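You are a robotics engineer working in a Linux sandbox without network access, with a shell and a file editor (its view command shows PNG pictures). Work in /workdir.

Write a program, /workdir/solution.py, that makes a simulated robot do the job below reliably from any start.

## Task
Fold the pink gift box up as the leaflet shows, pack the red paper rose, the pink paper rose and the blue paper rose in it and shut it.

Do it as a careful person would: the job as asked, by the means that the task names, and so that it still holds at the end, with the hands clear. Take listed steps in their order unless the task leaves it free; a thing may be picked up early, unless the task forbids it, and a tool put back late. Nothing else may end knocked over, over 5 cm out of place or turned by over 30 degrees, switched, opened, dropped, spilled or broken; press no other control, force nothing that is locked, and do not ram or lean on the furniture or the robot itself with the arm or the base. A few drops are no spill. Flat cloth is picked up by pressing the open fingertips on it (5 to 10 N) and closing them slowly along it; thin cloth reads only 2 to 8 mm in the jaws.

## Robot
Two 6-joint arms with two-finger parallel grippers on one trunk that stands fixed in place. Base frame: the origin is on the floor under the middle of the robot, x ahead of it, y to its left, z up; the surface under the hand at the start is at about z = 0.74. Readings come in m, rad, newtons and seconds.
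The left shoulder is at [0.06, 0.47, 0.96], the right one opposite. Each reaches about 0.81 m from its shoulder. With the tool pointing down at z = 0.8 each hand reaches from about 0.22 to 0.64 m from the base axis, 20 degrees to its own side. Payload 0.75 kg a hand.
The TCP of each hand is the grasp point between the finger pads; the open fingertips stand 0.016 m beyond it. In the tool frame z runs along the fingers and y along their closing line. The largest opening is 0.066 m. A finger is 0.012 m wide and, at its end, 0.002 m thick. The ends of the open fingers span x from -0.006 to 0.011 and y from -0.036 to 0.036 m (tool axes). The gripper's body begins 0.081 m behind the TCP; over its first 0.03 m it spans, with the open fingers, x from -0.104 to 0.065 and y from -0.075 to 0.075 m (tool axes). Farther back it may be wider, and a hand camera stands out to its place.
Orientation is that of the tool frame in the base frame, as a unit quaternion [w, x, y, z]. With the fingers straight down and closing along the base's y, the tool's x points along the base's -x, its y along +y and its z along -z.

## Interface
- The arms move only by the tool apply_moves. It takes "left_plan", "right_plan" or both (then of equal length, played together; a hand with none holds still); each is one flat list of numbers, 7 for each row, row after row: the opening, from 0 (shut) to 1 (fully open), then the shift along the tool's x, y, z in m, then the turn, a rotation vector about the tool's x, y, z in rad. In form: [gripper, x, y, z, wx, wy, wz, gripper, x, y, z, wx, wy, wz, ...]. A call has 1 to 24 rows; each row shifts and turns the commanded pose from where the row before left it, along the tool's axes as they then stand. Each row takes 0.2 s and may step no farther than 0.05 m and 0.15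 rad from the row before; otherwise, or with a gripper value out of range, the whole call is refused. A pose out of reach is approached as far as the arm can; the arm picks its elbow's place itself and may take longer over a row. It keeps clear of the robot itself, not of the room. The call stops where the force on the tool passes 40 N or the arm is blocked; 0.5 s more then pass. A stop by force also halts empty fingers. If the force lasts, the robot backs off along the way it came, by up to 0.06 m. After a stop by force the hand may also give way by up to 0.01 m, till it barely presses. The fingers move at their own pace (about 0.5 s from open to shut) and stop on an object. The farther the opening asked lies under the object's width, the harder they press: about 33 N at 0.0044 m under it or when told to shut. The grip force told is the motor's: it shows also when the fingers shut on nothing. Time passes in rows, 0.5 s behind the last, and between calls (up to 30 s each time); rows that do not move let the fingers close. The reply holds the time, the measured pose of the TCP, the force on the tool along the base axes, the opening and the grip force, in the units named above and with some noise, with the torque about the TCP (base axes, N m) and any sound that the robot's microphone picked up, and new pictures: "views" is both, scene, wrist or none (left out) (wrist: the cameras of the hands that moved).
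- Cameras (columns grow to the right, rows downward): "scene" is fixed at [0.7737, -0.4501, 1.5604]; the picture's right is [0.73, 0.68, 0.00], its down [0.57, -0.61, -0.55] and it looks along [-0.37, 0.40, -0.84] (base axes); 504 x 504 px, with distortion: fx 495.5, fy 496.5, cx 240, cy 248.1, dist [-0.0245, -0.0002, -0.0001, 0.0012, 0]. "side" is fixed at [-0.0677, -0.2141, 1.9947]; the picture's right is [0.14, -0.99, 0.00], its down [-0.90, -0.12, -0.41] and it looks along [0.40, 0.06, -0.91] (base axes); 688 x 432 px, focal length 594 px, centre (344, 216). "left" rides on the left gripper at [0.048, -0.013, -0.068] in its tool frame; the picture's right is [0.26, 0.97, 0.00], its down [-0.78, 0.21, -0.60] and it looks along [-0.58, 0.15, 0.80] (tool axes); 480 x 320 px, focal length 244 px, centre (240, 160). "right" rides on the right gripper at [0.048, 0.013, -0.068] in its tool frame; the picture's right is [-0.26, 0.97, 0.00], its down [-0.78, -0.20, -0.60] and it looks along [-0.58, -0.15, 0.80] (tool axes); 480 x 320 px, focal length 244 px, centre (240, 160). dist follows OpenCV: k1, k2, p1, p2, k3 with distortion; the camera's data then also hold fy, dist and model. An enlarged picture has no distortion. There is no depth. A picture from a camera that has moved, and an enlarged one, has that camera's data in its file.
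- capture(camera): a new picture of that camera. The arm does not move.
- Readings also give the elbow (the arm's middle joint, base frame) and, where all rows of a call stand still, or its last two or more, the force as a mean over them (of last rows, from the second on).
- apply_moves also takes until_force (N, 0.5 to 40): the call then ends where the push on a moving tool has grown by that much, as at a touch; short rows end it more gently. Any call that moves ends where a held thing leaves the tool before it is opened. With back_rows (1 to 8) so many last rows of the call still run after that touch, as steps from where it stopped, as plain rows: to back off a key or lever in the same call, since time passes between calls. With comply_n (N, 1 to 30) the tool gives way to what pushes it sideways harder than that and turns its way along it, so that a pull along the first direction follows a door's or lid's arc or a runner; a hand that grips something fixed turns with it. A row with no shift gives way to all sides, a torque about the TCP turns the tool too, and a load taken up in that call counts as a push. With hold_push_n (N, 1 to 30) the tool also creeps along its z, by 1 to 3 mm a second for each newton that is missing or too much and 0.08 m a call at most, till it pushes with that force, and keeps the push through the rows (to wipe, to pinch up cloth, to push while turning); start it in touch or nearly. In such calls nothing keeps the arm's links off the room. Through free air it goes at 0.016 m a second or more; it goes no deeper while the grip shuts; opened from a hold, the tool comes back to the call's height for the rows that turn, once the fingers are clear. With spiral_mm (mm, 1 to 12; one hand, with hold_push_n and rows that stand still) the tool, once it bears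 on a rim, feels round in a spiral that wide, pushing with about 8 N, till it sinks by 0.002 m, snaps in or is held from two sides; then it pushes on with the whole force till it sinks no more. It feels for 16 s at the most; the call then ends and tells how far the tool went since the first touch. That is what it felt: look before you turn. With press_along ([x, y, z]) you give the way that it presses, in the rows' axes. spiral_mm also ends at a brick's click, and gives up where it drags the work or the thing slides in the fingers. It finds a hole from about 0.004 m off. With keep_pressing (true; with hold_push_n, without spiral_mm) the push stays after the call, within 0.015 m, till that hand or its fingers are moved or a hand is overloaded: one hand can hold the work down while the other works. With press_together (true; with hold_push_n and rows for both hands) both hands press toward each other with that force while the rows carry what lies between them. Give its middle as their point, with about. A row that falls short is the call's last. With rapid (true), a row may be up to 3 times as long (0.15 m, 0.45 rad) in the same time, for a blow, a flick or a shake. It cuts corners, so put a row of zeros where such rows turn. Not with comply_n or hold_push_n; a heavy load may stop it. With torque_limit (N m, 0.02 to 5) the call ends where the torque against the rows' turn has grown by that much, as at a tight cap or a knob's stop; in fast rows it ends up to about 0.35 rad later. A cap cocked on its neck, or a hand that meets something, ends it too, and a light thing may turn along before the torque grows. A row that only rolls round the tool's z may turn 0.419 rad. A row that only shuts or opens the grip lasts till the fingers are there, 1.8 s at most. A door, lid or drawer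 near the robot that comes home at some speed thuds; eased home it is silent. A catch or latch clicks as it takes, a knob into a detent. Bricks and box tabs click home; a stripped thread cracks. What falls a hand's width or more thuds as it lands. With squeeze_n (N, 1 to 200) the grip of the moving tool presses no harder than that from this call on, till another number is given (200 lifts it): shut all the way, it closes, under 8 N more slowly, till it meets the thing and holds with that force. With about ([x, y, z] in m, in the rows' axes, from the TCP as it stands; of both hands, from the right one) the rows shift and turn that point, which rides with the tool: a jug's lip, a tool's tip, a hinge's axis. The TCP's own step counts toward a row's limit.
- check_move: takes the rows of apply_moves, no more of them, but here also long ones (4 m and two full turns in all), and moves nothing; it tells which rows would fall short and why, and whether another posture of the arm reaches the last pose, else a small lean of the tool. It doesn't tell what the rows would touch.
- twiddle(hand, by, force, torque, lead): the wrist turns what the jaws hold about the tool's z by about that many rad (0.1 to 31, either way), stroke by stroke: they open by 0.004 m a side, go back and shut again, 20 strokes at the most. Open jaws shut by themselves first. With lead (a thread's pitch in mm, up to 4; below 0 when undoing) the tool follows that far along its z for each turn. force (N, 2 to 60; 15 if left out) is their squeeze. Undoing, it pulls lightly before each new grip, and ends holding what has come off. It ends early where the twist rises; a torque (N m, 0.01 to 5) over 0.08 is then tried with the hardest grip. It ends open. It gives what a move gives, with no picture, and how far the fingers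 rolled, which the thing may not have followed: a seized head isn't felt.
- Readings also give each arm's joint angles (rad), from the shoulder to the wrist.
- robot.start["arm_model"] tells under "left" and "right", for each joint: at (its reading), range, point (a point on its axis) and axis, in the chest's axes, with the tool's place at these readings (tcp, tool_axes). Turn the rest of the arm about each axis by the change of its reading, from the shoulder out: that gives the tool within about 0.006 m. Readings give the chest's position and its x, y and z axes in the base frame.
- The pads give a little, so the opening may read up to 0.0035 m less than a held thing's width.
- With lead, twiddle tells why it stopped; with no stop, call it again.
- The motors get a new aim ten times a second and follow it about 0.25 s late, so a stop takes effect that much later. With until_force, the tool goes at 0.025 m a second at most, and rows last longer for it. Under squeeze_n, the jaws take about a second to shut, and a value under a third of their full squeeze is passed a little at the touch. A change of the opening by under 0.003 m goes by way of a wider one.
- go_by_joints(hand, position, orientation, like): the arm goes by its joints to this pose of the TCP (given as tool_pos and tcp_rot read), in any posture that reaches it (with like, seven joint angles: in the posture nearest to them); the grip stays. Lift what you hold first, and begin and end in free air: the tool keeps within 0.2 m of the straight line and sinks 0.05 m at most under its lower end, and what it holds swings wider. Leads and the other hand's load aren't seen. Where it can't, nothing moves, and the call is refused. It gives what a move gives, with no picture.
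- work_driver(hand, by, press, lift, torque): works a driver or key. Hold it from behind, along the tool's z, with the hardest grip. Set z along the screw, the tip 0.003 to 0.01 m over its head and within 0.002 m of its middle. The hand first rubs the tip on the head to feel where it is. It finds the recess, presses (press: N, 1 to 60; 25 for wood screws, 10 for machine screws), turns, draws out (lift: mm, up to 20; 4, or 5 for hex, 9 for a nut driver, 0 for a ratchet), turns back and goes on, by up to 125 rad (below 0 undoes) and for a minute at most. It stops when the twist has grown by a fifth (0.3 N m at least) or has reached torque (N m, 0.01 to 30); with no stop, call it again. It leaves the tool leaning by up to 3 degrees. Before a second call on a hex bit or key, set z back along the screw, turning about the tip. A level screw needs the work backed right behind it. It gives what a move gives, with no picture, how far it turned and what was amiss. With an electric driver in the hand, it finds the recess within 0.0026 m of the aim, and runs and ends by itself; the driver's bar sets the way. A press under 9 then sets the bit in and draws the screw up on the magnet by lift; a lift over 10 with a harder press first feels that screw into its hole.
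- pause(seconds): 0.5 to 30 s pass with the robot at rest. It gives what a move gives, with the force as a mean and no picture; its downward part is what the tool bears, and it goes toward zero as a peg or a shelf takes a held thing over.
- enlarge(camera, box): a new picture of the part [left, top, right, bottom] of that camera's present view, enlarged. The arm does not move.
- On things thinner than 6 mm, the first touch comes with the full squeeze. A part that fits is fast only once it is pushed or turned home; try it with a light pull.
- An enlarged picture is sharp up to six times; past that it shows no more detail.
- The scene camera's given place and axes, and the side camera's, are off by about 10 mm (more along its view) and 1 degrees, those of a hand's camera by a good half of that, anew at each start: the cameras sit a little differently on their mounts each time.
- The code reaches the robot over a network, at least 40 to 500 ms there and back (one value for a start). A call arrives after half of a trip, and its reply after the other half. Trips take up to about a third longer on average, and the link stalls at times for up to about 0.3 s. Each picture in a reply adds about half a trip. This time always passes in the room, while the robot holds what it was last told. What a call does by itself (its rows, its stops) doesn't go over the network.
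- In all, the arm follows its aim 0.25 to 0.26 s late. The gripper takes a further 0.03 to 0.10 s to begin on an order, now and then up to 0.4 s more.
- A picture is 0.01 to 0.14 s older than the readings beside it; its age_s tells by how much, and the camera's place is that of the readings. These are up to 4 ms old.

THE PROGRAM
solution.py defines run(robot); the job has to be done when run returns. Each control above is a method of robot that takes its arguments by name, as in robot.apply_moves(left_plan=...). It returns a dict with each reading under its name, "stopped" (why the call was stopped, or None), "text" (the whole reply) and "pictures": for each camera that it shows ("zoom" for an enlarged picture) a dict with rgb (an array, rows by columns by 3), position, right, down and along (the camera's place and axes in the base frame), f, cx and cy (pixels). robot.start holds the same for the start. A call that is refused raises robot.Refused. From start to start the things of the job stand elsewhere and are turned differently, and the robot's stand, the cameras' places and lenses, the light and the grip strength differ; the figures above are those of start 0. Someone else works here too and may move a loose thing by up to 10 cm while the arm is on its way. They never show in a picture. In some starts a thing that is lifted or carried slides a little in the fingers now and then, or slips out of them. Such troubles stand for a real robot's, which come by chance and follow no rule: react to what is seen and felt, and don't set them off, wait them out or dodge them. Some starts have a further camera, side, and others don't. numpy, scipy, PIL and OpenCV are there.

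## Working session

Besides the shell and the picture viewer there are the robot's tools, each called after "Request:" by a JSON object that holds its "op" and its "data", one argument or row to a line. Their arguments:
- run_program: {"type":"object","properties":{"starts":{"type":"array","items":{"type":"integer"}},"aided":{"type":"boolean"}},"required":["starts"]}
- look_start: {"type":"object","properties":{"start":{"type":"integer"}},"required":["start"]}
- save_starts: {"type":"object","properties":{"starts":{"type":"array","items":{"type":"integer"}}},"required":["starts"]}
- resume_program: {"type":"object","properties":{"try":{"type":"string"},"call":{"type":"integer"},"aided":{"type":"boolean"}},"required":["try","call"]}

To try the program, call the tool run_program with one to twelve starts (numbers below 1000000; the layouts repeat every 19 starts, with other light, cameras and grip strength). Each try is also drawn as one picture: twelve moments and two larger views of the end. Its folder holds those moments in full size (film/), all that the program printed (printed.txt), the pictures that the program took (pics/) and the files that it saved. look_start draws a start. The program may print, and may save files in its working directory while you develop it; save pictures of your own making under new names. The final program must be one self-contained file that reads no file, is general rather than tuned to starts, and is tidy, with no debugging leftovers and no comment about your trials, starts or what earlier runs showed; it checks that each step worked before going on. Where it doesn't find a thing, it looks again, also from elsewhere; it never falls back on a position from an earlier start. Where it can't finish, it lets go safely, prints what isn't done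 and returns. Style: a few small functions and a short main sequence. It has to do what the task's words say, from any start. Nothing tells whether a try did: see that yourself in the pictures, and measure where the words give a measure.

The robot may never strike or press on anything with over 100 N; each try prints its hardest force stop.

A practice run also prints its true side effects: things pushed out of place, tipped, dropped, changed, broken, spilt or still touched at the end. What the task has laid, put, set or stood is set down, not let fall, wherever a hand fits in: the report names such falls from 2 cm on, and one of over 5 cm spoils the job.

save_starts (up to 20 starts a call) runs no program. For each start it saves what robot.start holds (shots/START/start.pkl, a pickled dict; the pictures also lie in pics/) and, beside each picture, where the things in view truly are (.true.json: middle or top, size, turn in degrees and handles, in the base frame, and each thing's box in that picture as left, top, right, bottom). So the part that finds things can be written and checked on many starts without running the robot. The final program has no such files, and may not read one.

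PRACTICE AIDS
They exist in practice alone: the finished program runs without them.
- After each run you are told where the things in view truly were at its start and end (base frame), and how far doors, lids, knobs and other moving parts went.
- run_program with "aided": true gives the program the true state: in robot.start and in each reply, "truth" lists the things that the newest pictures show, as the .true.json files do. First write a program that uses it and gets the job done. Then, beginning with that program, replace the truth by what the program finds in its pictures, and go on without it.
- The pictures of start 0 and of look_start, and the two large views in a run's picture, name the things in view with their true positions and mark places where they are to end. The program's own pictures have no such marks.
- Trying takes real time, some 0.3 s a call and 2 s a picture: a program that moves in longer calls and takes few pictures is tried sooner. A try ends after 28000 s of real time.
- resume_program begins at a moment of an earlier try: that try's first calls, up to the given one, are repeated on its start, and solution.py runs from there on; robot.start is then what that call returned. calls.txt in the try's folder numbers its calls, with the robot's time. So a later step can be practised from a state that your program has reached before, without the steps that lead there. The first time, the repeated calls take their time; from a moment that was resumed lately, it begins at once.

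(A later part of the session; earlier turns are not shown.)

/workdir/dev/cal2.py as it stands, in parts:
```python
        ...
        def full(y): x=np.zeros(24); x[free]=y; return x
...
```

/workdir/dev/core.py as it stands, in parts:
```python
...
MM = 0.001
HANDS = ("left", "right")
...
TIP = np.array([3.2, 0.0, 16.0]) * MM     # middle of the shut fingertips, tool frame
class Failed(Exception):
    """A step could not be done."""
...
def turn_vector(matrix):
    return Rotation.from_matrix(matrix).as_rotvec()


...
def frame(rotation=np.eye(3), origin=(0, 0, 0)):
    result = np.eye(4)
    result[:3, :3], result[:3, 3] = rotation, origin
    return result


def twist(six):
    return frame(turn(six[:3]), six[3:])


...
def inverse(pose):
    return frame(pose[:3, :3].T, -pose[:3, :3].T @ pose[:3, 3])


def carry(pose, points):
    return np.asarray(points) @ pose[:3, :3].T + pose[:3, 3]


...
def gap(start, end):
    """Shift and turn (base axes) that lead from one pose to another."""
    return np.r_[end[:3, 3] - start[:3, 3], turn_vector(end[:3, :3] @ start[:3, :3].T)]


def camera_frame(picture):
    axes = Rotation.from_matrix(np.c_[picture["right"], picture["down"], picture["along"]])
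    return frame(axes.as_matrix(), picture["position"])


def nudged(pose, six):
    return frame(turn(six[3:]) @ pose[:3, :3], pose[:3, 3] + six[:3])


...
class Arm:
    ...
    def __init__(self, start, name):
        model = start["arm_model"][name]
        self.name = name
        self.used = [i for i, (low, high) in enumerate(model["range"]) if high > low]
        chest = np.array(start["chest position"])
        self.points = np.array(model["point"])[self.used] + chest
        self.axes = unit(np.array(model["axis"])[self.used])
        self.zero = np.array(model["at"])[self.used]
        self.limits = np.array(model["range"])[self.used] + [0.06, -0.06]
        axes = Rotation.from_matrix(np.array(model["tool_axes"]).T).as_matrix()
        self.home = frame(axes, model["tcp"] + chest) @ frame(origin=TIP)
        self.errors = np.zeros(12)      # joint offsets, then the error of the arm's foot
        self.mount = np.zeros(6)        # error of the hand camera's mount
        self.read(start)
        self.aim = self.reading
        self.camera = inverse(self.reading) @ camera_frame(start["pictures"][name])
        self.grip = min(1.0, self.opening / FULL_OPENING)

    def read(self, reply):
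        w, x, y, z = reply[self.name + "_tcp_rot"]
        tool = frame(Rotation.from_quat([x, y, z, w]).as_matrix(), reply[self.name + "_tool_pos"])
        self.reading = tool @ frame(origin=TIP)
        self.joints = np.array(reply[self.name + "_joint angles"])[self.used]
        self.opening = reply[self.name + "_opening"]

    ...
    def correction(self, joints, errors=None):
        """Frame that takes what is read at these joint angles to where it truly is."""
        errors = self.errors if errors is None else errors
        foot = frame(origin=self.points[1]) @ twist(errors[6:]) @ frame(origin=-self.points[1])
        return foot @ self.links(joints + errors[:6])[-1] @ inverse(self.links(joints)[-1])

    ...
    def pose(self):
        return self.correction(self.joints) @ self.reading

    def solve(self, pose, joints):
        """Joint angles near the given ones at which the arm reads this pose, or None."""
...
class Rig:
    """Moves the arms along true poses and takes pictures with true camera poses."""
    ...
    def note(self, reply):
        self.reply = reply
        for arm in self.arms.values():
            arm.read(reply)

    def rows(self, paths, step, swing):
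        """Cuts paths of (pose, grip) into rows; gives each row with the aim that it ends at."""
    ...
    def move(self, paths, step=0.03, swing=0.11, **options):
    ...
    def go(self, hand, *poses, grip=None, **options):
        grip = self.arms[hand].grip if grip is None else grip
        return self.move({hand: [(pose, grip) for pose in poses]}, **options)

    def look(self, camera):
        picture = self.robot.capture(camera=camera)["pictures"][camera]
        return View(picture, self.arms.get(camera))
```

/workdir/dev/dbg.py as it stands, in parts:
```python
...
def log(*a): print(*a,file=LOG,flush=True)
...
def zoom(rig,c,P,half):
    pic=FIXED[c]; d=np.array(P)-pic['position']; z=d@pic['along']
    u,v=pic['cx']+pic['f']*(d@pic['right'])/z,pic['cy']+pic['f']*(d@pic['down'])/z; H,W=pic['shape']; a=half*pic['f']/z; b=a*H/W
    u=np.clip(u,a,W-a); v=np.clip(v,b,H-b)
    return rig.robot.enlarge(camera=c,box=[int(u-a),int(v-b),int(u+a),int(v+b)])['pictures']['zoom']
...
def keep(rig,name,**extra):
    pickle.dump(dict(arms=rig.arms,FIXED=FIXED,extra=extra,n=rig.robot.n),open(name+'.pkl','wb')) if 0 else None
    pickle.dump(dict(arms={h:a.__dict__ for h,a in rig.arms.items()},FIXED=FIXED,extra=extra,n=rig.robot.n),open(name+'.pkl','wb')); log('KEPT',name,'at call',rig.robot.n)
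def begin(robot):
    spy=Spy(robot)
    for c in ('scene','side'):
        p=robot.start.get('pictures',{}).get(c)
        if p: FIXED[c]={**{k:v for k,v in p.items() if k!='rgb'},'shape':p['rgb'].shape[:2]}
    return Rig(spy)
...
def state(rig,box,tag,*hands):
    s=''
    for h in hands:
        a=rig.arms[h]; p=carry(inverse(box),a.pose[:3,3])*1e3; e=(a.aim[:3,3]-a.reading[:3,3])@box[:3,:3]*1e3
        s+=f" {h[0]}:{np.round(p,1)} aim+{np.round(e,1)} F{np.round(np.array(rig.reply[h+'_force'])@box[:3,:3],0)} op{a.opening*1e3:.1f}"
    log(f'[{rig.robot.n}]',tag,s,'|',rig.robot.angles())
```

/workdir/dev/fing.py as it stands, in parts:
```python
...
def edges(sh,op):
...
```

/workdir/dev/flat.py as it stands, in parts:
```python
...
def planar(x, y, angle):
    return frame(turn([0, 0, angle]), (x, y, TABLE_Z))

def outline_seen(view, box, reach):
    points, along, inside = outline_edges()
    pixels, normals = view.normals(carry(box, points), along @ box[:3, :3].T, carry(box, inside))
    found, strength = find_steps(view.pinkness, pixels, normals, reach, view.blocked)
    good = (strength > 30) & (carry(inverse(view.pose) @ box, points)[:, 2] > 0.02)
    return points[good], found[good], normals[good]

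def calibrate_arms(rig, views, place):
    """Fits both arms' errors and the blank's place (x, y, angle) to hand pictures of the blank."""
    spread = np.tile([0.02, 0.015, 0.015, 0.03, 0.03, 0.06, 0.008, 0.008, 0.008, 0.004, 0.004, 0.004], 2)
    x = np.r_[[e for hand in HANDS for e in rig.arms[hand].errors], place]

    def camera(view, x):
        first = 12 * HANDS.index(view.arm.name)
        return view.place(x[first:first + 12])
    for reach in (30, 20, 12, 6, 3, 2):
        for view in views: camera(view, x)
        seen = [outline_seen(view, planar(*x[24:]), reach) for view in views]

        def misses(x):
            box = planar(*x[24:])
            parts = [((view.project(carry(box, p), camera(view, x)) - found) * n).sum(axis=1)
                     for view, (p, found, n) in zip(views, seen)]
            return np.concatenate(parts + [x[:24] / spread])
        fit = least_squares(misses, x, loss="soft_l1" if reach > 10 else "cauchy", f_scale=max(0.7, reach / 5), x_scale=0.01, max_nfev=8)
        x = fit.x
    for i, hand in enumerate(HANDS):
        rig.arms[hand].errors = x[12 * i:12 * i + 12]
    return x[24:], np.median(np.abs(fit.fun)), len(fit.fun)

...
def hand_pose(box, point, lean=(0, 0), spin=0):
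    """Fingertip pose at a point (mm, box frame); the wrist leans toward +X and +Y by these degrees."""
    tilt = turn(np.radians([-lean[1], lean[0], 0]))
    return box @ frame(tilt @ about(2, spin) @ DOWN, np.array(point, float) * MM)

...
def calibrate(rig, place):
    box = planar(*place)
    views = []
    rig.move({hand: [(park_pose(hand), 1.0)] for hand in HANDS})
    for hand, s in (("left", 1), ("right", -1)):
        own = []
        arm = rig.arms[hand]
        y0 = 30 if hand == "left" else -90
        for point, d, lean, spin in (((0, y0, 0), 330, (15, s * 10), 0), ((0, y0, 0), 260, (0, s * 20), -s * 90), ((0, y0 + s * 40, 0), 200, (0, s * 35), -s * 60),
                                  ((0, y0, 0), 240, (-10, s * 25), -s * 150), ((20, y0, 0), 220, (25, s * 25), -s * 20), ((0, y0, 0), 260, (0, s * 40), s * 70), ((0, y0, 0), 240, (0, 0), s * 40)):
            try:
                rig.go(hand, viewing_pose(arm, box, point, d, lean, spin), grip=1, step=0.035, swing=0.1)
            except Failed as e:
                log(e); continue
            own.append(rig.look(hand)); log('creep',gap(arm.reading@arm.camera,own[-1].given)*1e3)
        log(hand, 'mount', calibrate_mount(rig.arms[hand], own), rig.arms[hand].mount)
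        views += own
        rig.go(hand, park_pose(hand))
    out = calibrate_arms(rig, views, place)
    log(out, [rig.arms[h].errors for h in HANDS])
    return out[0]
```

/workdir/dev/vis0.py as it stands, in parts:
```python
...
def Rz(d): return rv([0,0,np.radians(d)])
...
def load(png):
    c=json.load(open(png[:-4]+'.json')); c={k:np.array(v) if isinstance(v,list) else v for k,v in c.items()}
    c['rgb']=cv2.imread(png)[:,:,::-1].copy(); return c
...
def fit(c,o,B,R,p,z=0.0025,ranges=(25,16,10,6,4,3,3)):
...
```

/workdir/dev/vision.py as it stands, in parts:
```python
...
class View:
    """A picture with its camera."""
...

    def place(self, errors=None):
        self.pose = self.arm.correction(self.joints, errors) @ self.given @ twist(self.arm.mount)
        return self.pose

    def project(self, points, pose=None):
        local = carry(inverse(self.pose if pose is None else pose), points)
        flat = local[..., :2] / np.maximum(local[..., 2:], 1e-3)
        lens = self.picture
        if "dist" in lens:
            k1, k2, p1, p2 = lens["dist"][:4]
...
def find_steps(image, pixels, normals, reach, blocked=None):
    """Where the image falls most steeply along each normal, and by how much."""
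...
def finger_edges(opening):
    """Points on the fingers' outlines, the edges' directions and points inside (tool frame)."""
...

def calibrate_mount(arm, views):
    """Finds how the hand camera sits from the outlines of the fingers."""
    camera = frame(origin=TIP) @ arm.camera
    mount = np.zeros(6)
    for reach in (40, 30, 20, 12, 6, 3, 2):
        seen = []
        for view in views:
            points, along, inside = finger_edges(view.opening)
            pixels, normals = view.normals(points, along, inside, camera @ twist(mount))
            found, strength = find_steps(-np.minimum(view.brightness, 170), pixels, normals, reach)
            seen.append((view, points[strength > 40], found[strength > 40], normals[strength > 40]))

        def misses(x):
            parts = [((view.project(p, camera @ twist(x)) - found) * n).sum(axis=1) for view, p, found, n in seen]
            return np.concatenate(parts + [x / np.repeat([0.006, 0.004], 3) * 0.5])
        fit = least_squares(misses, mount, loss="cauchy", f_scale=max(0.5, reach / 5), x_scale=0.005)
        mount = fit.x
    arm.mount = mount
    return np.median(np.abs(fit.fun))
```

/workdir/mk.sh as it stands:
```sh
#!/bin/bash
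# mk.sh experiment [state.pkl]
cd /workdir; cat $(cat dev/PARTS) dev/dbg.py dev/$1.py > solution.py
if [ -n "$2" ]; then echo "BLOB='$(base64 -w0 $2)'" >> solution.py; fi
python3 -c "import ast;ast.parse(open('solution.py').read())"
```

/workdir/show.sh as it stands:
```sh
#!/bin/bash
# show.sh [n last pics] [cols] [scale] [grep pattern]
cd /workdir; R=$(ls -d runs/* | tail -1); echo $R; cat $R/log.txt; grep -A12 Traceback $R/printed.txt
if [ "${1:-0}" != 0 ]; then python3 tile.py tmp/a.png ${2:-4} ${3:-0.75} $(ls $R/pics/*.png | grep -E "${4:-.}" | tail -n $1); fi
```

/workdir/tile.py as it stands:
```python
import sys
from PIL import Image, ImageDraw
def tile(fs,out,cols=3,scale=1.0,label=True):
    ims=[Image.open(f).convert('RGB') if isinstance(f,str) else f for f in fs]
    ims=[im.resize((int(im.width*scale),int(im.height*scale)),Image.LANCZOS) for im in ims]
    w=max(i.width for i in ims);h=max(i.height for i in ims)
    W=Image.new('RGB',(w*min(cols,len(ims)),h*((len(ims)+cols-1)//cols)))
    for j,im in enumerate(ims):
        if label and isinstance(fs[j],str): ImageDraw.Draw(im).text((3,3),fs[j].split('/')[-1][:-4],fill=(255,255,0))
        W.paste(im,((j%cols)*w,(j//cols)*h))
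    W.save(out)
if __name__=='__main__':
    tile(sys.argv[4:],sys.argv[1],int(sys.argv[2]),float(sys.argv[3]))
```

```bash
cd /workdir; ./show.sh 4 4 0.8
```

```text
runs/007_start8
the left arm does not reach [0.368 0.011 0.976]
creep [ 0.2273  1.634  -0.0224  0.9813 -0.3676 -0.9517]
creep [-0.2338  1.5852 -0.3168  0.0504  1.5118  0.9815]
creep [ 1.1523  1.8201 -0.2301 -0.5149 -3.2998 -1.378 ]
the left arm does not reach [0.42  0.011 0.854]
the left arm does not reach [0.391 0.034 0.869]
the left arm does not reach [0.381 0.006 0.867]
left mount 0.19469441253248237 [ 0.0035  0.0042 -0.0028 -0.0005  0.0012  0.0003]
creep [-0.1274  0.3971  0.1821  0.2105 -1.2939  0.5796]
creep [ 0.7709  0.1101 -0.2967  1.8899 -0.5113  1.8636]
creep [ 0.267   0.8557 -0.3483  3.2104 -0.6566 -3.0344]
creep [ 1.323   1.1695  0.3293  0.1557 -3.0422  5.8147]
creep [-0.0106  0.0334 -0.6314 -0.2844 -1.0093  0.5497]
creep [-0.3911  1.5738 -0.0611 -3.6549  3.4635 -3.1971]
creep [-0.1943  0.7217  0.0106 -2.2645 -1.1045  2.281 ]
right mount 0.14353099979226996 [ 0.0049 -0.008   0.0116 -0.0021 -0.004  -0.0053]
(array([ 0.3782, -0.0735, -0.1795]), np.float64(0.34923671394929207), 1228) [array([-0.0019,  0.044 , -0.0349, -0.03  ,  0.0053, -0.0714,  0.0015,  0.0045,  0.0003, -0.0001, -0.001 ,  0.0137]), array([-0.0261, -0.0275, -0.0082, -0.0043,  0.0141, -0.104 , -0.0056,  0.0362, -0.0009,  0.0001,  0.008 ,  0.002 ])]
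t 35.22427296638489
KEPT s0 at call 26
[27] z6  l:[31.  24.9 10.4] aim+[-0.9 -4.6 -2. ] F[-5.  5.  3.] op0.1 |  box=[0.371, -0.074, 0.741],170.0,0
[28] z3  l:[30.8 25.   5.8] aim+[-0.7 -4.8 -0.3] F[-7.  4.  3.] op0.1 |  box=[0.371, -0.074, 0.741],170.0,0
[29] z0  l:[32.  23.9  4.6] aim+[-1.9 -3.9 -2. ] F[-6.  5.  4.] op0.1 |  box=[0.371, -0.074, 0.741],170.0,0
[30] z-4  l:[33.  22.   4.2] aim+[-2.8 -2.  -5.8] F[-7.  6.  7.] op0.1 |  box=[0.372, -0.076, 0.741],170.0,0
[31] z-10  l:[35.2 19.7  4.1] aim+[ -5.    0.2 -11.7] F[-7.  8. 11.] op0.1 |  box=[0.374, -0.079, 0.741],170.0,0
   call 32 ["right hand out of reach, approached as far as the arm can: row 2 (row 2: the arm would meet the robot's body; short by 0.006 m and 0.0 rad)"]
[32] z10  r:[-125.3  -17.5   23.6] aim+[0. 0. 0.] F[1. 0. 2.] op0.0 |  box=[0.374, -0.079, 0.741],170.0,0
   call 33 ["right hand out of reach, approached as far as the arm can: row 1 (row 1: the arm would meet the robot's body; short by 0.02 m and 0.017 rad)"]
[33] z5  r:[-125.4  -18.    23. ] aim+[0. 0. 0.] F[0. 1. 2.] op0.0 |  box=[0.374, -0.079, 0.741],170.0,0
   call 34 ["right hand out of reach, approached as far as the arm can: row 1 (row 1: the arm would meet the robot's body; short by 0.021 m and 0.017 rad)"]
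[34] z2  r:[-125.5  -18.1   22.8] aim+[0. 0. 0.] F[0. 1. 2.] op0.0 |  box=[0.374, -0.079, 0.741],170.0,0
   call 35 ["right hand out of reach, approached as far as the arm can: row 1 (row 1: the arm would meet the robot's body; short by 0.024 m and 0.017 rad)"]
[35] z0  r:[-125.7  -18.4   22.5] aim+[0. 0. 0.] F[-0.  1.  2.] op0.0 |  box=[0.374, -0.079, 0.741],170.0,0
   call 36 ["right hand out of reach, approached as far as the arm can: row 1 (row 1: the arm would meet the robot's body; short by 0.023 m and 0.0 rad)"]
[36] z-2  r:[-125.6  -18.6   22.1] aim+[0. 0. 0.] F[-0.  0.  3.] op0.0 |  box=[0.374, -0.079, 0.741],170.0,0
   call 37 ["right hand out of reach, approached as far as the arm can: row 1 (row 1: the arm would meet the robot's body; short by 0.024 m and 0.0 rad)"]
[37] x-122  r:[-125.7  -18.8   22. ] aim+[0. 0. 0.] F[1. 2. 2.] op0.0 |  box=[0.374, -0.079, 0.741],170.0,0
   call 38 ["right hand out of reach, approached as far as the arm can: row 1 (row 1: the arm would meet the robot's body; short by 0.024 m and 0.0 rad)"]
[38] x-118  r:[-125.7  -18.9   21.8] aim+[0. 0. 0.] F[-0. -0.  2.] op0.0 |  box=[0.374, -0.079, 0.741],170.0,0
   call 39 ["right hand out of reach, approached as far as the arm can: row 1 (row 1: the arm would meet the robot's body; short by 0.025 m and 0.0 rad)"]
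[39] x-114  r:[-125.9  -19.3   20.9] aim+[0. 0. 0.] F[-1. -0.  2.] op0.0 |  box=[0.374, -0.079, 0.741],170.0,0
   call 41 ["right hand out of reach, approached as far as the arm can: row 1 (row 1: the arm would meet the robot's body; short by 0.021 m and 0.0 rad)"]
[41] a10  r:[-125.9  -19.3   20.7] aim+[0. 0. 0.] F[-0. -0.  2.] op0.0 |  box=[0.374, -0.079, 0.741],170.0,0
   call 42 ["right hand out of reach, approached as far as the arm can: row 1 (row 1: the arm would meet the robot's body; short by 0.018 m and 0.0 rad)"]
[42] a20  r:[-125.9  -19.4   20.6] aim+[0. 0. 0.] F[ 0. -1.  3.] op0.0 |  box=[0.374, -0.079, 0.741],170.0,0
[44] a30  r:[-108.4  -23.3   18.4] aim+[0.6 3.4 1.6] F[-2. -4.  2.] op0.0 |  box=[0.374, -0.08, 0.741],170.0,0
[45] a45  r:[-104.7  -26.4   18.8] aim+[3.2 6.8 9.9] F[-1. -1. -2.] op0.0 |  box=[0.374, -0.08, 0.741],170.0,0
[47] a60  r:[-96.6 -27.4  22.8] aim+[ 3.8  7.8 12.6] F[-1.  1. -4.] op0.0 |  box=[0.374, -0.08, 0.741],170.0,0
[48] a75  r:[-85.6 -27.2  27. ] aim+[ 3.   7.6 12.6] F[ 0.  0. -3.] op0.0 |  box=[0.374, -0.08, 0.741],170.0,0
[49] a90  r:[-75.4 -24.6  31.8] aim+[3.7 4.9 9.2] F[-1. -1. -2.] op0.0 |  box=[0.374, -0.08, 0.741],170.0,0
```

View /workdir/tmp/a.png

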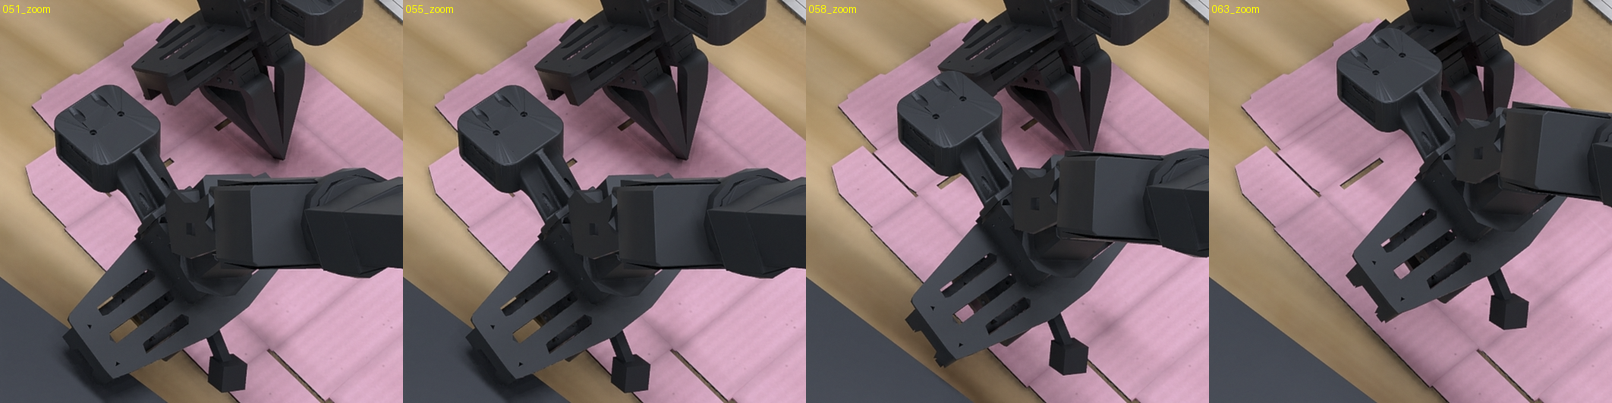

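```bash
cd /workdir; python3 - <<'EOF'
p='dev/flat.py'; s=open(p).read()
s=s.replace("own.append(rig.look(hand)); log('creep',gap(arm.reading@arm.camera,own[-1].given)*1e3)","rig.note(rig.robot.pause(seconds=0.7)); own.append(rig.look(hand))")
s=s.replace("    out = calibrate_arms(","    pickle.dump([(v.picture,v.arm.name,v.joints,v.opening) for v in views],open('views.pkl','wb'))\n    out = calibrate_arms(")
s=s.replace("((0, y0, 0), 330, (15, s * 10), 0)","((0, y0+s*30, 0), 330, (0, s * 20), 0)").replace("((20, y0, 0), 220, (25, s * 25), -s * 20), ((0, y0, 0), 260, (0, s * 40), s * 70), ((0, y0, 0), 240, (0, 0), s * 40)","((0, y0, 0), 220, (10, s * 35), -s * 20), ((0, y0+s*30, 0), 260, (-20, s * 40), s * 50), ((0, y0+s*50, 0), 240, (-10, s*10), s * 20)")
open(p,'w').write(s)
EOF
cat > dev/e4.py <<'EOF'
def run(robot):
    rig=begin(robot); t=time.time()
    place=calibrate(rig,rig.robot.place()); log('t',time.time()-t)
    for a in rig.arms.values(): a.errors[:]=0
    box=planar(0.36,-0.07,0)
    H=lambda p,l,s: hand_pose(box,p,l,s)
    arm=rig.arms['right']
    def err(): return np.round(gap(arm.aim,arm.reading)*[1e3,1e3,1e3,57,57,57],1)
    rig.go('right',H((0,0,80),(0,-20),0),grip=0); log('arrive',err())
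    for i in range(3): rig.note(robot.pause(seconds=1)); log('pause',err())
    p=np.array([0,0,80.])
    for ax in (2,0,1):
        for d in (-20,3,3,3,10,-3,-3,-3):
            p[ax]+=d; rig.go('right',H(p,(0,-20),0)); e=err(); rig.note(robot.pause(seconds=1)); log(ax,d,e,err()[:3])
    # platform probing
    for lean,spin in (((0,0),0),((0,0),90),((0,0),180),((0,-20),180),((-20,0),180),((0,-40),180),((0,-40),0),((0,-40),90),((-20,-30),90),((-20,-30),135),((-20,-30),45),((-30,0),90)):
        lo,hi=-200,0
        for it in range(6):
            m=(lo+hi)/2; a=arm.aim@frame(origin=-TIP); rows=[]
            for q in (H((0,0,80),lean,spin),H((0,0,0),lean,spin),H((m,0,0),lean,spin)):
                b=q@frame(origin=-TIP); d=inverse(a)@b; v=turn_vector(d[:3,:3]); rows+=[0,*d[:3,3],*v]; a=b
                if spin==180 and len(rows)==7 and v[2]>0: rows[4:7]=list(v*(1-2*np.pi/np.linalg.norm(v)))
            tx=robot.check_move(right_plan=[float(x) for x in rows])['text']
            if 'row' in tx and 'short' in tx: lo=m; why=tx
            else: hi=m
        log(lean,spin,'min x',0.36+hi/1000,why[:110])
    log(tx)
EOF
./mk.sh e4
```

```text
(no output)
```

Request:
{"op": "run_program", "data": {
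  "starts": [8],
  "aided": true
}}

```text
start 8: the program ran to its end; ended at 178 s after 169 calls; force stops 0; side effects: none; picture: runs/008_start8/film.png
truly, at the start (base frame, m): pink gift box middle [0.371, -0.074, 0.741], turned 170.0 degrees; paper rose middle [0.531, 0.149, 0.753], turned -80.0 degrees; pink gift box inside top [0.371, -0.075, 0.743], turned 170.0 degrees; paper rose middle [0.406, 0.214, 0.754], turned 23.0 degrees; paper rose middle [0.299, 0.179, 0.754], turned -28.0 degrees; glue applicator middle [0.42, 0.325, 0.804], turned -90.0 degrees; fringed pompom middle [0.29, 0.35, 0.751], turned 90.0 degrees; pink gift box back wall middle [0.354, -0.171, 0.741], turned to -0.0 degrees (shut 90.0, open 0.0); pink gift box right back ear middle [0.263, -0.154, 0.741], turned to 0.0 degrees (shut 90.0, open 0.0); pink gift box right side middle [0.279, -0.058, 0.741], turned to 0.0 degrees (shut 90.0, open 0.0); pink gift box left back ear middle [0.446, -0.186, 0.741], turned to 0.0 degrees (shut 90.0, open 0.0); pink gift box left side middle [0.463, -0.09, 0.741], turned to 0.0 degrees (shut 90.0, open 0.0); pink gift box lid middle [0.338, -0.262, 0.741], turned to 0.0 degrees (shut 90.0, open 0.0); pink gift box right lid wing middle [0.255, -0.25, 0.741], turned to 0.0 degrees (shut 90.0, open 0.0); pink gift box front wall middle [0.388, 0.023, 0.741], turned to -0.0 degrees (shut 90.0, open 0.0); dotted tin lid middle [0.375, 0.475, 0.752], turned -90.0 degrees
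truly, at the end (base frame, m): pink gift box middle [0.371, -0.074, 0.741], turned 170.0 degrees; paper rose middle [0.531, 0.149, 0.753], turned -80.0 degrees; pink gift box inside top [0.371, -0.075, 0.743], turned 170.0 degrees; paper rose middle [0.406, 0.214, 0.754], turned 23.0 degrees; paper rose middle [0.299, 0.179, 0.754], turned -28.0 degrees; pink gift box right side middle [0.279, -0.058, 0.741], turned to 0.0 degrees (shut 90.0, open 0.0); pink gift box back wall middle [0.354, -0.171, 0.741], turned to -0.0 degrees (shut 90.0, open 0.0); pink gift box front wall middle [0.388, 0.023, 0.741], turned to -0.0 degrees (shut 90.0, open 0.0); pink gift box left side middle [0.463, -0.09, 0.741], turned to 0.0 degrees (shut 90.0, open 0.0); pink gift box right back ear middle [0.263, -0.154, 0.741], turned to 0.0 degrees (shut 90.0, open 0.0); pink gift box right front ear middle [0.297, 0.041, 0.741], turned to -0.0 degrees (shut 90.0, open 0.0); pink gift box wall top middle [0.392, 0.048, 0.741], turned to 0.0 degrees (shut 90.0, open 0.0); pink gift box left back ear middle [0.446, -0.186, 0.741], turned to 0.0 degrees (shut 90.0, open 0.0); pink gift box left front ear middle [0.48, 0.009, 0.741], turned to -0.0 degrees (shut 90.0, open 0.0); pink gift box inner wall middle [0.397, 0.072, 0.741], turned to 0.0 degrees (shut 90.0, open 0.0); pink gift box lid middle [0.338, -0.262, 0.741], turned to 0.0 degrees (shut 90.0, open 0.0)
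truly, parts that move: pink gift box back wall turns from 90 (shut) to 0 (open) degrees: -0 at the start, -0 to -0 on the way, -0 at the end; pink gift box right back ear turns from 90 (shut) to 0 (open) degrees: 0 at the start, 0 to 0 on the way, 0 at the end; pink gift box right side turns from 90 (shut) to 0 (open) degrees: 0 at the start, 0 to 0 on the way, 0 at the end; pink gift box left back ear turns from 90 (shut) to 0 (open) degrees: 0 at the start, 0 to 0 on the way, 0 at the end; pink gift box left side turns from 90 (shut) to 0 (open) degrees: 0 at the start, 0 to 0 on the way, 0 at the end; pink gift box lid turns from 90 (shut) to 0 (open) degrees: 0 at the start, 0 to 0 on the way, 0 at the end; pink gift box right lid wing turns from 90 (shut) to 0 (open) degrees: 0 at the start, 0 to 0 on the way, 0 at the end; pink gift box front wall turns from 90 (shut) to 0 (open) degrees: -0 at the start, -0 to -0 on the way, -0 at the end
```

```bash
cd /workdir; ./show.sh
```

```text
runs/008_start8
left mount 0.20225521790203377 [ 0.0019 -0.0008 -0.0025  0.      0.0012  0.0001]
right mount 0.1538018616250701 [ 0.0035 -0.0103  0.0127 -0.0019 -0.0042 -0.0052]
(array([ 0.3715, -0.0745, -0.1612]), np.float64(0.2935802183196297), 1601) [array([ 0.0053, -0.0166,  0.0101, -0.028 ,  0.0045, -0.0378,  0.0143,  0.0003, -0.0008, -0.0005, -0.0055, -0.0002]), array([-0.0093, -0.0093, -0.0081, -0.0034,  0.0135, -0.1079,  0.0031,  0.0227, -0.0011,  0.0005,  0.0014,  0.0024])]
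t 57.538761615753174
arrive [-2.1 -0.9  1.  -0.4  0.2  0.4]
pause [-1.   0.3  1.  -0.2 -0.   0.2]
pause [-0.8  0.5  1.2 -0.1 -0.   0.1]
pause [-0.6  0.7  1.2 -0.1 -0.   0.1]
2 -20 [ 2.3  3.6  5.2  0.3 -0.4 -0.1] [2.2 3.5 4.7]
2 3 [ 1.8  3.3  1.4  0.3 -0.3 -0.2] [1.6 3.  1.1]
2 3 [ 0.7  2.6 -2.2  0.1  0.  -0.1] [ 0.5  2.4 -2.3]
2 3 [-0.5  1.4 -5.5 -0.2  0.2  0. ] [-0.6  1.2 -5.4]
2 10 [ -2.8  -1.1 -12.2  -0.8   0.8  -0.1] [ -2.8  -1.  -11.7]
2 -3 [-2.5 -0.8 -8.4 -0.7  0.7 -0.1] [-2.5 -0.7 -8.1]
2 -3 [-1.7 -0.2 -4.8 -0.5  0.4 -0.2] [-1.5  0.  -4.6]
2 -3 [-0.5  1.  -1.3 -0.2  0.1  0. ] [-0.5  1.  -1.4]
0 -20 [-2.1 -0.6 -7.9 -0.8  0.5  0.2] [-2.3 -1.  -7.8]
0 3 [-4.6 -1.5 -7.6 -0.8  0.4  0.1] [-3.8 -1.6 -7.3]
0 3 [-4.4 -1.  -4.9 -0.5  0.5 -0.1] [-4.1  0.  -4.2]
0 3 [-3.6  0.3 -1.9 -0.3  0.2 -0.1] [-3.3  0.6 -1.6]
0 10 [-2.1  0.2  1.8  0.1 -0.1 -0.2] [-1.8  0.5  2. ]
0 -3 [ 1.3  0.5  1.9  0.1 -0.1 -0.2] [1.3 0.6 1.8]
0 -3 [ 1.9  1.2  0.1  0.  -0.1 -0. ] [ 1.6  1.1 -0.2]
0 -3 [ 1.9  0.  -2.2 -0.2  0.1  0. ] [ 1.5  0.1 -2.3]
1 -20 [-1.1 -0.1 -7.3 -0.7  0.7 -0.1] [-1.6 -0.6 -7.8]
1 3 [-1.6 -3.4 -7.7 -0.7  0.8 -0.3] [-1.4 -3.  -7.2]
1 3 [-1.1 -1.9 -4.2 -0.3  0.4 -0.2] [-1.1 -1.6 -3.9]
1 3 [-0.8 -1.2 -1.8 -0.1  0.2 -0.3] [-0.5 -0.8 -1.5]
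1 10 [-0.1 -1.1  0.8  0.  -0.1 -0.2] [ 0.2 -0.8  0.9]
1 -3 [ 0.3  2.3  0.9  0.  -0.1 -0.1] [0.1 2.1 0.7]
1 -3 [-0.   3.  -0.5 -0.1 -0.   0.1] [-0.4  2.2 -1.1]
1 -3 [-1.9  1.7 -3.9 -0.5  0.4  0.1] [-1.9  1.6 -3.9]
(0, 0) 0 min x 0.22874999999999998 right hand would fall short: row 3 (row 3: the arm would meet the robot's body; short by 0.004 m and 0.0 rad; 
(0, 0) 90 min x 0.21 right hand would fall short: row 3 (row 3: the arm would meet the robot's body; short by 0.018 m and 0.0 rad; 
(0, 0) 180 min x 0.20687499999999998 right hand would fall short: row 3 (row 3: the arm would meet the robot's body; short by 0.004 m and 0.0 rad; 
(0, -20) 180 min x 0.20687499999999998 right hand would fall short: row 3 (row 3: the arm would meet the robot's body; short by 0.005 m and 0.0 rad; 
(-20, 0) 180 min x 0.331875 right hand would fall short: row 3 (row 3: the arm would meet the robot's body; short by 0.004 m and 0.0 rad; 
(0, -40) 180 min x 0.36 right hand would fall short: row 1, 2, 3 (row 1: joint 6 at its end (1 is at the shoulder); short by 0.001 m a
(0, -40) 0 min x 0.235 right hand would fall short: row 3 (row 3: the arm would meet the robot's body; short by 0.005 m and 0.0 rad; 
(0, -40) 90 min x 0.250625 right hand would fall short: row 3 (row 3: the arm would meet the robot's body; short by 0.005 m and 0.0 rad; 
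(-20, -30) 90 min x 0.356875 right hand would fall short: row 3 (row 3: joint 6 at its end (1 is at the shoulder); short by 0.008 m and 0.0
(-20, -30) 135 min x 0.36 right hand would fall short: row 2, 3 (row 2: joint 6 at its end (1 is at the shoulder); short by 0.029 m and 
(-20, -30) 45 min x 0.313125 right hand would fall short: row 3 (row 3: joint 4 at its end (1 is at the shoulder); short by 0.013 m and 0.0
(-30, 0) 90 min x 0.2975 right hand would fall short: row 3 (row 3: the arm would meet the robot's body; short by 0.004 m and 0.0 rad; 
right hand would fall short: row 3 (row 3: the arm would meet the robot's body; short by 0.004 m and 0.0 rad; no clear posture reaches the last pose from here; it does with the tool turned by [-0.157, 0.192, -0.087] rad about the base axes)
```

```bash
cd /workdir
cat > dev/t2.py <<'EOF'
import sys,glob,json,pickle,time
exec(open('core.py').read()+open('vision.py').read()+open('flat.py').read())
import vis0
np.set_printoptions(precision=4,suppress=True,linewidth=200)
s=pickle.load(open('../shots/8/start.pkl','rb'))
class R: start=s
rig=Rig(R); views=[]
for pic,h,q,op in pickle.load(open('../runs/008_start8/views.pkl','rb')):
    a=rig.arms[h]; a.joints,a.opening=q,op; views.append(View(pic,a))
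for v in views:
    R0,p0=v.given[:3,:3],v.given[:3,3]
    R,p,info=vis0.fit(v.picture,np.array([.371,-.074,.74]),vis0.Rz(-9.99),R0,p0,ranges=(40,25,16,10,6,4,3,3)); Rt=(v.given@inverse(v.arm.camera))[:3,:3]
    print(v.arm.name,len(info['r']),np.median(abs(info['r'])).round(2),np.round(np.degrees(Rt.T@turn_vector(R@R0.T)),1),np.round(Rt.T@(p-p0)*1e3,1),v.joints)
for h in HANDS: print(calibrate_mount(rig.arms[h],[v for v in views if v.arm.name==h]))
t=time.time();print(calibrate_arms(rig,views,np.array([.371,-.074,-.1743])),[a.errors for a in rig.arms.values()],time.time()-t)
EOF
cd dev; python3 t2.py
```

```text
left 102 0.08 [-1.8 -0.4  3.9] [0.2 2.  4.1] [0.878 0.314 1.471 0.281 1.147 0.616]
left 150 0.14 [-0.1  2.   4. ] [-2.8  2.7  0.5] [ 0.81   0.534  1.405  0.321  1.021 -1.077]
left 128 0.11 [-0.   1.8  4.1] [-0.9  0.9  1.4] [ 0.688  0.555  1.679  0.81   0.75  -1.112]
left 133 0.16 [1.5 0.6 4.5] [-3.2  6.1  1.4] [ 0.826  0.524  1.571  0.358  0.703 -2.197]
left 100 0.13 [-1.5  1.3  3.9] [-0.1  3.7  3.2] [ 0.712  0.677  1.368  0.721  1.038 -0.185]
left 84 0.11 [-1.   0.5  4.7] [3.5 5.8 1.8] [0.857 0.255 2.115 1.412 0.295 0.255]
left 77 0.11 [-1.  -1.2  4.2] [1.3 2.8 3.3] [ 1.033  0.497  1.45  -0.033  0.949  1.223]
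right 133 0.11 [ 0.1  0.3 -3.8] [ 9.4 -2.3 -3.2] [ 0.635 -0.278  2.196  0.288  0.981  0.674]
right 126 0.09 [-0.8 -0.  -3.8] [ 6.4 -4.6 -3. ] [ 0.52  -0.019  2.227  0.41   0.737 -1.159]
right 127 0.08 [-0.9 -0.4 -3.9] [ 6.1 -4.3 -2. ] [ 0.321  0.122  2.456  1.203  0.583 -1.604]
right 115 0.07 [-0.5 -0.9 -3.8] [ 8.5 -6.4 -1.5] [ 0.56  -0.002  2.358  0.522  0.421 -2.314]
right 80 0.06 [-0.6  0.3 -4. ] [ 8.  -2.4 -2.4] [ 0.361  0.188  2.239  0.958  0.785 -0.55 ]
right 117 0.07 [-0.9  0.6 -3.8] [12.  -1.4 -1.6] [ 0.7   -0.274  2.777  2.246  0.209 -0.442]
right 99 0.08 [-0.2 -0.1 -4.1] [10.3 -5.7 -2.7] [ 0.876 -0.014  2.213 -0.099  0.703  1.47 ]
0.20225521790203377
0.1538018616250701
(array([ 0.3715, -0.0745, -0.1612]), np.float64(0.29358026893384187), 1601) [array([ 0.0053, -0.0166,  0.0101, -0.028 ,  0.0045, -0.0378,  0.0143,  0.0003, -0.0008, -0.0005, -0.0055, -0.0002]), array([-0.0093, -0.0093, -0.0081, -0.0034,  0.0135, -0.1079,  0.0031,  0.0227, -0.0011,  0.0005,  0.0014,  0.0024])] 2.0870962142944336
```

```bash
cd /workdir; python3 - <<'EOF'
p='dev/vision.py'; s=open(p).read()
a=s.index('def calibrate_mount')
s=s[:a]+'''def fit_edges(measure, count, spread, reaches):
    """Fits numbers to picture edges. measure(x, reach) gives a function from x to pixel misses.

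    Returns the numbers, the information that the edges hold about them, and the misses."""
    x = np.zeros(count)
    for reach in reaches:
        misses = measure(x, reach)
        fit = least_squares(lambda x: np.r_[misses(x), 0.3 * x / spread], x, loss="cauchy",
                            f_scale=max(0.5, reach / 5), x_scale=spread, max_nfev=12)
        x = fit.x
    slope = fit.jac[:-count]
    return x, slope.T @ slope / 0.5 ** 2, np.abs(fit.fun[:-count])


def whitener(information, play):
    """Weights for a measured pose that also has this much play."""
    covariance = np.linalg.inv(information + np.eye(len(play))) + np.diag(np.square(play))
    return np.linalg.cholesky(np.linalg.inv(covariance)).T


def measure_mount(views):
    """How the hand camera sits, from the outlines of the fingers, with weights."""
    camera = frame(origin=TIP) @ views[0].arm.camera

    def measure(x, reach):
        seen = []
        for view in views:
            points, along, inside = finger_edges(view.opening)
            pixels, normals = view.normals(points, along, inside, camera @ twist(x))
            found, strength = find_steps(-np.minimum(view.brightness, 170), pixels, normals, reach)
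            seen.append((view, *(values[strength > 40] for values in (points, found, normals))))
        return lambda x: np.concatenate([view.misses(*edges, camera @ twist(x)) for view, *edges in seen])
    mount, information, misses = fit_edges(measure, 6, np.repeat([0.006, 0.004], 3), (40, 30, 20, 12, 6, 3, 2))
    if len(misses) < 20 * len(views) or np.median(misses) > 0.5:
        raise Failed("the hand camera does not show the fingers as expected")
    return mount, whitener(information / len(views), np.full(6, 1e-4))

'''
s=s.replace('''    def place(self, errors=None):
        self.pose = self.arm.correction(self.joints, errors) @ self.given @ twist(self.arm.mount)
        return self.pose
''','''    def place(self, errors=None):
        """Sets the hand camera's true pose from what is known of its arm's errors."""
        errors = self.arm.errors if errors is None else errors
        self.pose = self.arm.correction(self.joints, errors) @ self.given @ twist(errors[12:])
        return self.pose

    def misses(self, points, found, normals, pose=None):
        return ((self.project(points, pose) - found) * normals).sum(axis=1)
''')
open(p,'w').write(s)
p='dev/core.py'; s=open(p).read()
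s=s.replace('''np.zeros(12)      # joint offsets, then the error of the arm's foot
        self.mount = np.zeros(6)        # error of the hand camera's mount''','''np.zeros(18)      # of the joints' zeros, the arm's foot and the camera's mount''').replace("twist(errors[6:])","twist(errors[6:12])")
s=s.replace('''    def look(self, camera):
''','''    def wait(self, seconds):
        self.note(self.robot.pause(seconds=seconds))

    def look(self, camera):
        if camera in HANDS:
            self.wait(0.6)
''')
open(p,'w').write(s)
p='dev/flat.py'; s=open(p).read()
a=s.index('def calibrate_arms'); b=s.index('DOWN =')
s=s[:a]+'''def measure_camera(view, box):
    """The camera's pose in the frame of the flat blank, with weights; None if it does not show it."""
    start = view.place()

    def measure(x, reach):
        view.pose = start @ twist(x)
        points, found, normals = outline_seen(view, box, reach)
        return lambda x: view.misses(carry(box, points), found, normals, start @ twist(x))
    x, information, misses = fit_edges(measure, 6, np.repeat([0.06, 0.02], 3), (40, 25, 16, 10, 6, 3, 2))
    log('view', len(misses), np.median(misses), x)
    if len(misses) < 50 or np.percentile(misses, 75) > 0.5:
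        return None
    return inverse(box) @ start @ twist(x), whitener(information, np.repeat([0.002, 0.0006], 3))

def untwist(pose):
    return np.r_[turn_vector(pose[:3, :3]), pose[:3, 3]]

def calibrate_arms(rig, views, place):
    """Fits both arms' errors and the blank's place (x, y, angle) to hand pictures of the blank."""
    spread = np.tile(np.repeat([0.01, 0.02, 0.06, 0.005, 0.003, 0.005, 0.004], [3, 2, 1, 3, 3, 3, 3]), 2)
    mounts = [measure_mount([view for view in views if view.arm.name == hand]) for hand in HANDS]
    for hand, (mount, _) in zip(HANDS, mounts):
        rig.arms[hand].errors[12:] = mount
    seen = [(view, measure_camera(view, planar(*place))) for view in views]

    def misses(x):
        errors = dict(zip(HANDS, x[:36].reshape(2, 18)))
        parts = [weights @ untwist(inverse(planar(*x[36:]) @ camera) @ view.place(errors[view.arm.name]))
                 for view, (camera, weights) in (pair for pair in seen if pair[1])]
        parts += [weights @ (errors[hand][12:] - mount) for hand, (mount, weights) in zip(HANDS, mounts)]
        return np.concatenate(parts + [x[:36] / spread])
    fit = least_squares(misses, np.r_[np.zeros(36), place], loss="soft_l1", f_scale=2.5, x_scale=0.01)
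    for hand, errors in zip(HANDS, fit.x[:36].reshape(2, 18)):
        rig.arms[hand].errors = errors
    return fit.x[36:], fit.fun.std(), np.abs(fit.fun).max()

'''+s[b:]
s=s.replace("rig.note(rig.robot.pause(seconds=0.7)); own","own").replace("        log(hand, 'mount', calibrate_mount(rig.arms[hand], own), rig.arms[hand].mount)\n","")
open(p,'w').write(s)
p='dev/t2.py'; s=open(p).read()
a=s.index('for v in views:'); b=s.index('t=time.time()')
s=s[:a]+'log=lambda *a:0\n'+s[b:]+'''
# check against the independent 41-view run
out,am,o,B=pickle.load(open('../runs/005_start8/cal.pkl','rb'))
for h in HANDS:
    a=rig.arms[h]; E=[]
    for d in out:
        if d['h']!=h: continue
        cam=a.correction(np.array(d['r'][h+'_joint angles'])[a.used])@camera_frame(d['c'])@twist(a.errors[12:]); k=inverse(a.camera@twist(a.errors[12:]))
        E.append(gap(frame(d['R'],d['p'])@k,cam@k)*[1e3,1e3,1e3,57,57,57])
    print(h,np.mean(E,0),np.std(E,0))
'''
open(p,'w').write(s)
EOF
cd dev; python3 t2.py
```

```text
(array([ 0.3707, -0.0708, -0.1694]), np.float64(0.6420967502538906), np.float64(2.5651197954213183)) [array([ 0.006 , -0.0001,  0.006 , -0.0288,  0.0047, -0.0452,  0.0044, -0.0047, -0.0015, -0.    , -0.0009,  0.0009,  0.0019,  0.0001, -0.0022, -0.    ,  0.0012,  0.0002]), array([ 0.0058,  0.0032, -0.0128,  0.0002,  0.0133, -0.0767, -0.0021,  0.0032,  0.0014,  0.    ,  0.0009,  0.0007, -0.0014, -0.0042,  0.0128, -0.0025, -0.0046, -0.0053])] 3.9596707820892334
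left [-0.8934  2.7382  0.5193  0.0182  0.0848  0.2317] [0.8269 1.0067 0.7143 0.0966 0.1824 0.0682]
right [-0.7197  2.8148 -0.3375  0.0139 -0.2115  0.2974] [1.2001 0.6499 0.758  0.1306 0.2009 0.0769]
```

```bash
cd /workdir; cat >> dev/dbg.py <<'EOF'
TRACK=[]
_move=Rig.move
def _logged(s,paths,**k):
    before={h:s.arms[h].solve(s.arms[h].aim,s.arms[h].joints) for h in paths}; qb={h:s.arms[h].joints for h in paths}
    ok=_move(s,paths,**k)
    for h in paths:
        a=s.arms[h]; TRACK.append((h,ok,before[h],a.solve(a.aim,a.joints),qb[h],a.joints,a.pose[2,3],s.reply[h+'_force']))
    pickle.dump(TRACK,open('track.pkl','wb'))
    return ok
Rig.move=_logged
def settle(rig,h,goal,tol=1.0,n=4,w=(1,1,1)):
    a=rig.arms[h]
    for i in range(n):
        m=gap(a.pose,goal); m[:3]*=w
        if np.abs(m[:3]).max()<tol*MM: break
        m[3:]=0; m[:3]=np.clip(m[:3],-.008,.008)
        rig.go(h,nudged(a.correction(a.joints)@a.aim,m))
def shift(rig,h,box,d,**k):
    a=rig.arms[h]; rig.go(h,nudged(a.correction(a.joints)@a.aim,np.r_[box[:3,:3]@(np.array(d)*MM),0,0,0]),**k)
EOF
cat > dev/e3.py <<'EOF'
def run(robot):
    rig=begin(robot); t=time.time()
    place=calibrate(rig,rig.robot.place()); log('t',time.time()-t)
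    box=planar(*place)
    H=lambda p,l,s: hand_pose(box,p,l,s)
    rig.move({'left':[(H((30,20,60),(0,35),-90),0)],'right':[(H((-128,-20,60),(0,-20),0),0)]})
    keep(rig,'s0',place=place)
    for z in (6,0,-10):
        rig.go('left',H((30,20,z+2.5),(0,35),-90)); state(rig,box,f'z{z}','left')
    R=lambda x,z: H((x,-20,z),(0,-20),0)
    for z in (10,4,0,-2,-4):
        rig.go('right',R(-128,z)); state(rig,box,f'z{z}','right')
    for x in (-122,-118,-114):
        rig.go('right',R(x,-2)); state(rig,box,f'x{x}','right')
    zoom(rig,'scene',carry(box,[-0.05,0,0.03]),0.13); rig.look('right')
    for a in (10,20,30,45,60,75,90):
        r=40; rig.go('right',R(-76.5-r*np.cos(np.radians(a)),r*np.sin(np.radians(a))+3)); state(rig,box,f'a{a}','right')
        if a in (20,45,90): zoom(rig,'scene',carry(box,[-0.05,0,0.03]),0.13); rig.look('right')
EOF
./mk.sh e3
```

```text
(no output)
```

Request:
{"op": "run_program", "data": {
  "starts": [8],
  "aided": true
}}

```text
start 8: the program ran to its end; ended at 116 s after 76 calls; force stops 0; side effects: gift is still touched; picture: runs/009_start8/film.png
truly, at the start (base frame, m): pink gift box middle [0.371, -0.074, 0.741], turned 170.0 degrees; paper rose middle [0.531, 0.149, 0.753], turned -80.0 degrees; pink gift box inside top [0.371, -0.075, 0.743], turned 170.0 degrees; paper rose middle [0.406, 0.214, 0.754], turned 23.0 degrees; paper rose middle [0.299, 0.179, 0.754], turned -28.0 degrees; glue applicator middle [0.42, 0.325, 0.804], turned -90.0 degrees; fringed pompom middle [0.29, 0.35, 0.751], turned 90.0 degrees; pink gift box back wall middle [0.354, -0.171, 0.741], turned to -0.0 degrees (shut 90.0, open 0.0); pink gift box right back ear middle [0.263, -0.154, 0.741], turned to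 0.0 degrees (shut 90.0, open 0.0); pink gift box right side middle [0.279, -0.058, 0.741], turned to 0.0 degrees (shut 90.0, open 0.0); pink gift box left back ear middle [0.446, -0.186, 0.741], turned to 0.0 degrees (shut 90.0, open 0.0); pink gift box left side middle [0.463, -0.09, 0.741], turned to 0.0 degrees (shut 90.0, open 0.0); pink gift box lid middle [0.338, -0.262, 0.741], turned to 0.0 degrees (shut 90.0, open 0.0); pink gift box right lid wing middle [0.255, -0.25, 0.741], turned to 0.0 degrees (shut 90.0, open 0.0); pink gift box front wall middle [0.388, 0.023, 0.741], turned to -0.0 degrees (shut 90.0, open 0.0); dotted tin lid middle [0.375, 0.475, 0.752], turned -90.0 degrees
truly, at the end (base frame, m): pink gift box middle [0.376, -0.081, 0.741], turned 170.0 degrees; paper rose middle [0.531, 0.149, 0.753], turned -80.0 degrees; pink gift box inside top [0.376, -0.083, 0.743], turned 170.0 degrees; paper rose middle [0.406, 0.214, 0.754], turned 23.0 degrees; paper rose middle [0.299, 0.179, 0.754], turned -28.0 degrees; pink gift box right side middle [0.284, -0.065, 0.741], turned to 0.0 degrees (shut 90.0, open 0.0); pink gift box left side middle [0.468, -0.098, 0.741], turned to 0.0 degrees (shut 90.0, open 0.0); pink gift box front wall middle [0.393, 0.015, 0.742], turned to 0.0 degrees (shut 90.0, open 0.0); pink gift box right back ear middle [0.267, -0.161, 0.742], turned to 0.2 degrees (shut 90.0, open 0.0); pink gift box left front ear middle [0.485, 0.001, 0.742], turned to 0.0 degrees (shut 90.0, open 0.0); pink gift box wall top middle [0.398, 0.04, 0.742], turned to -0.0 degrees (shut 90.0, open 0.0); pink gift box inner wall middle [0.402, 0.064, 0.742], turned to -0.0 degrees (shut 90.0, open 0.0); pink gift box back wall middle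 [0.359, -0.178, 0.741], turned to 0.0 degrees (shut 90.0, open 0.0); pink gift box right front ear middle [0.302, 0.034, 0.742], turned to 0.0 degrees (shut 90.0, open 0.0); pink gift box left back ear middle [0.45, -0.194, 0.742], turned to 0.0 degrees (shut 90.0, open 0.0); pink gift box right lid wing middle [0.26, -0.258, 0.742], turned to -0.0 degrees (shut 90.0, open 0.0)
truly, parts that move: pink gift box back wall turns from 90 (shut) to 0 (open) degrees: -0 at the start, -0 to -0 on the way, 0 at the end; pink gift box right back ear turns from 90 (shut) to 0 (open) degrees: 0 at the start, 0 to 0.2 on the way, 0.2 at the end; pink gift box right side turns from 90 (shut) to 0 (open) degrees: 0 at the start, 0 to 0 on the way, 0 at the end; pink gift box left back ear turns from 90 (shut) to 0 (open) degrees: 0 at the start, 0 to 0 on the way, 0 at the end; pink gift box left side turns from 90 (shut) to 0 (open) degrees: 0 at the start, 0 to 0 on the way, 0 at the end; pink gift box lid turns from 90 (shut) to 0 (open) degrees: 0 at the start, 0 to 0 on the way, 0 at the end; pink gift box right lid wing turns from 90 (shut) to 0 (open) degrees: 0 at the start, 0 to 0 on the way, -0 at the end; pink gift box front wall turns from 90 (shut) to 0 (open) degrees: -0 at the start, -0 to -0 on the way, 0 at the end
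```

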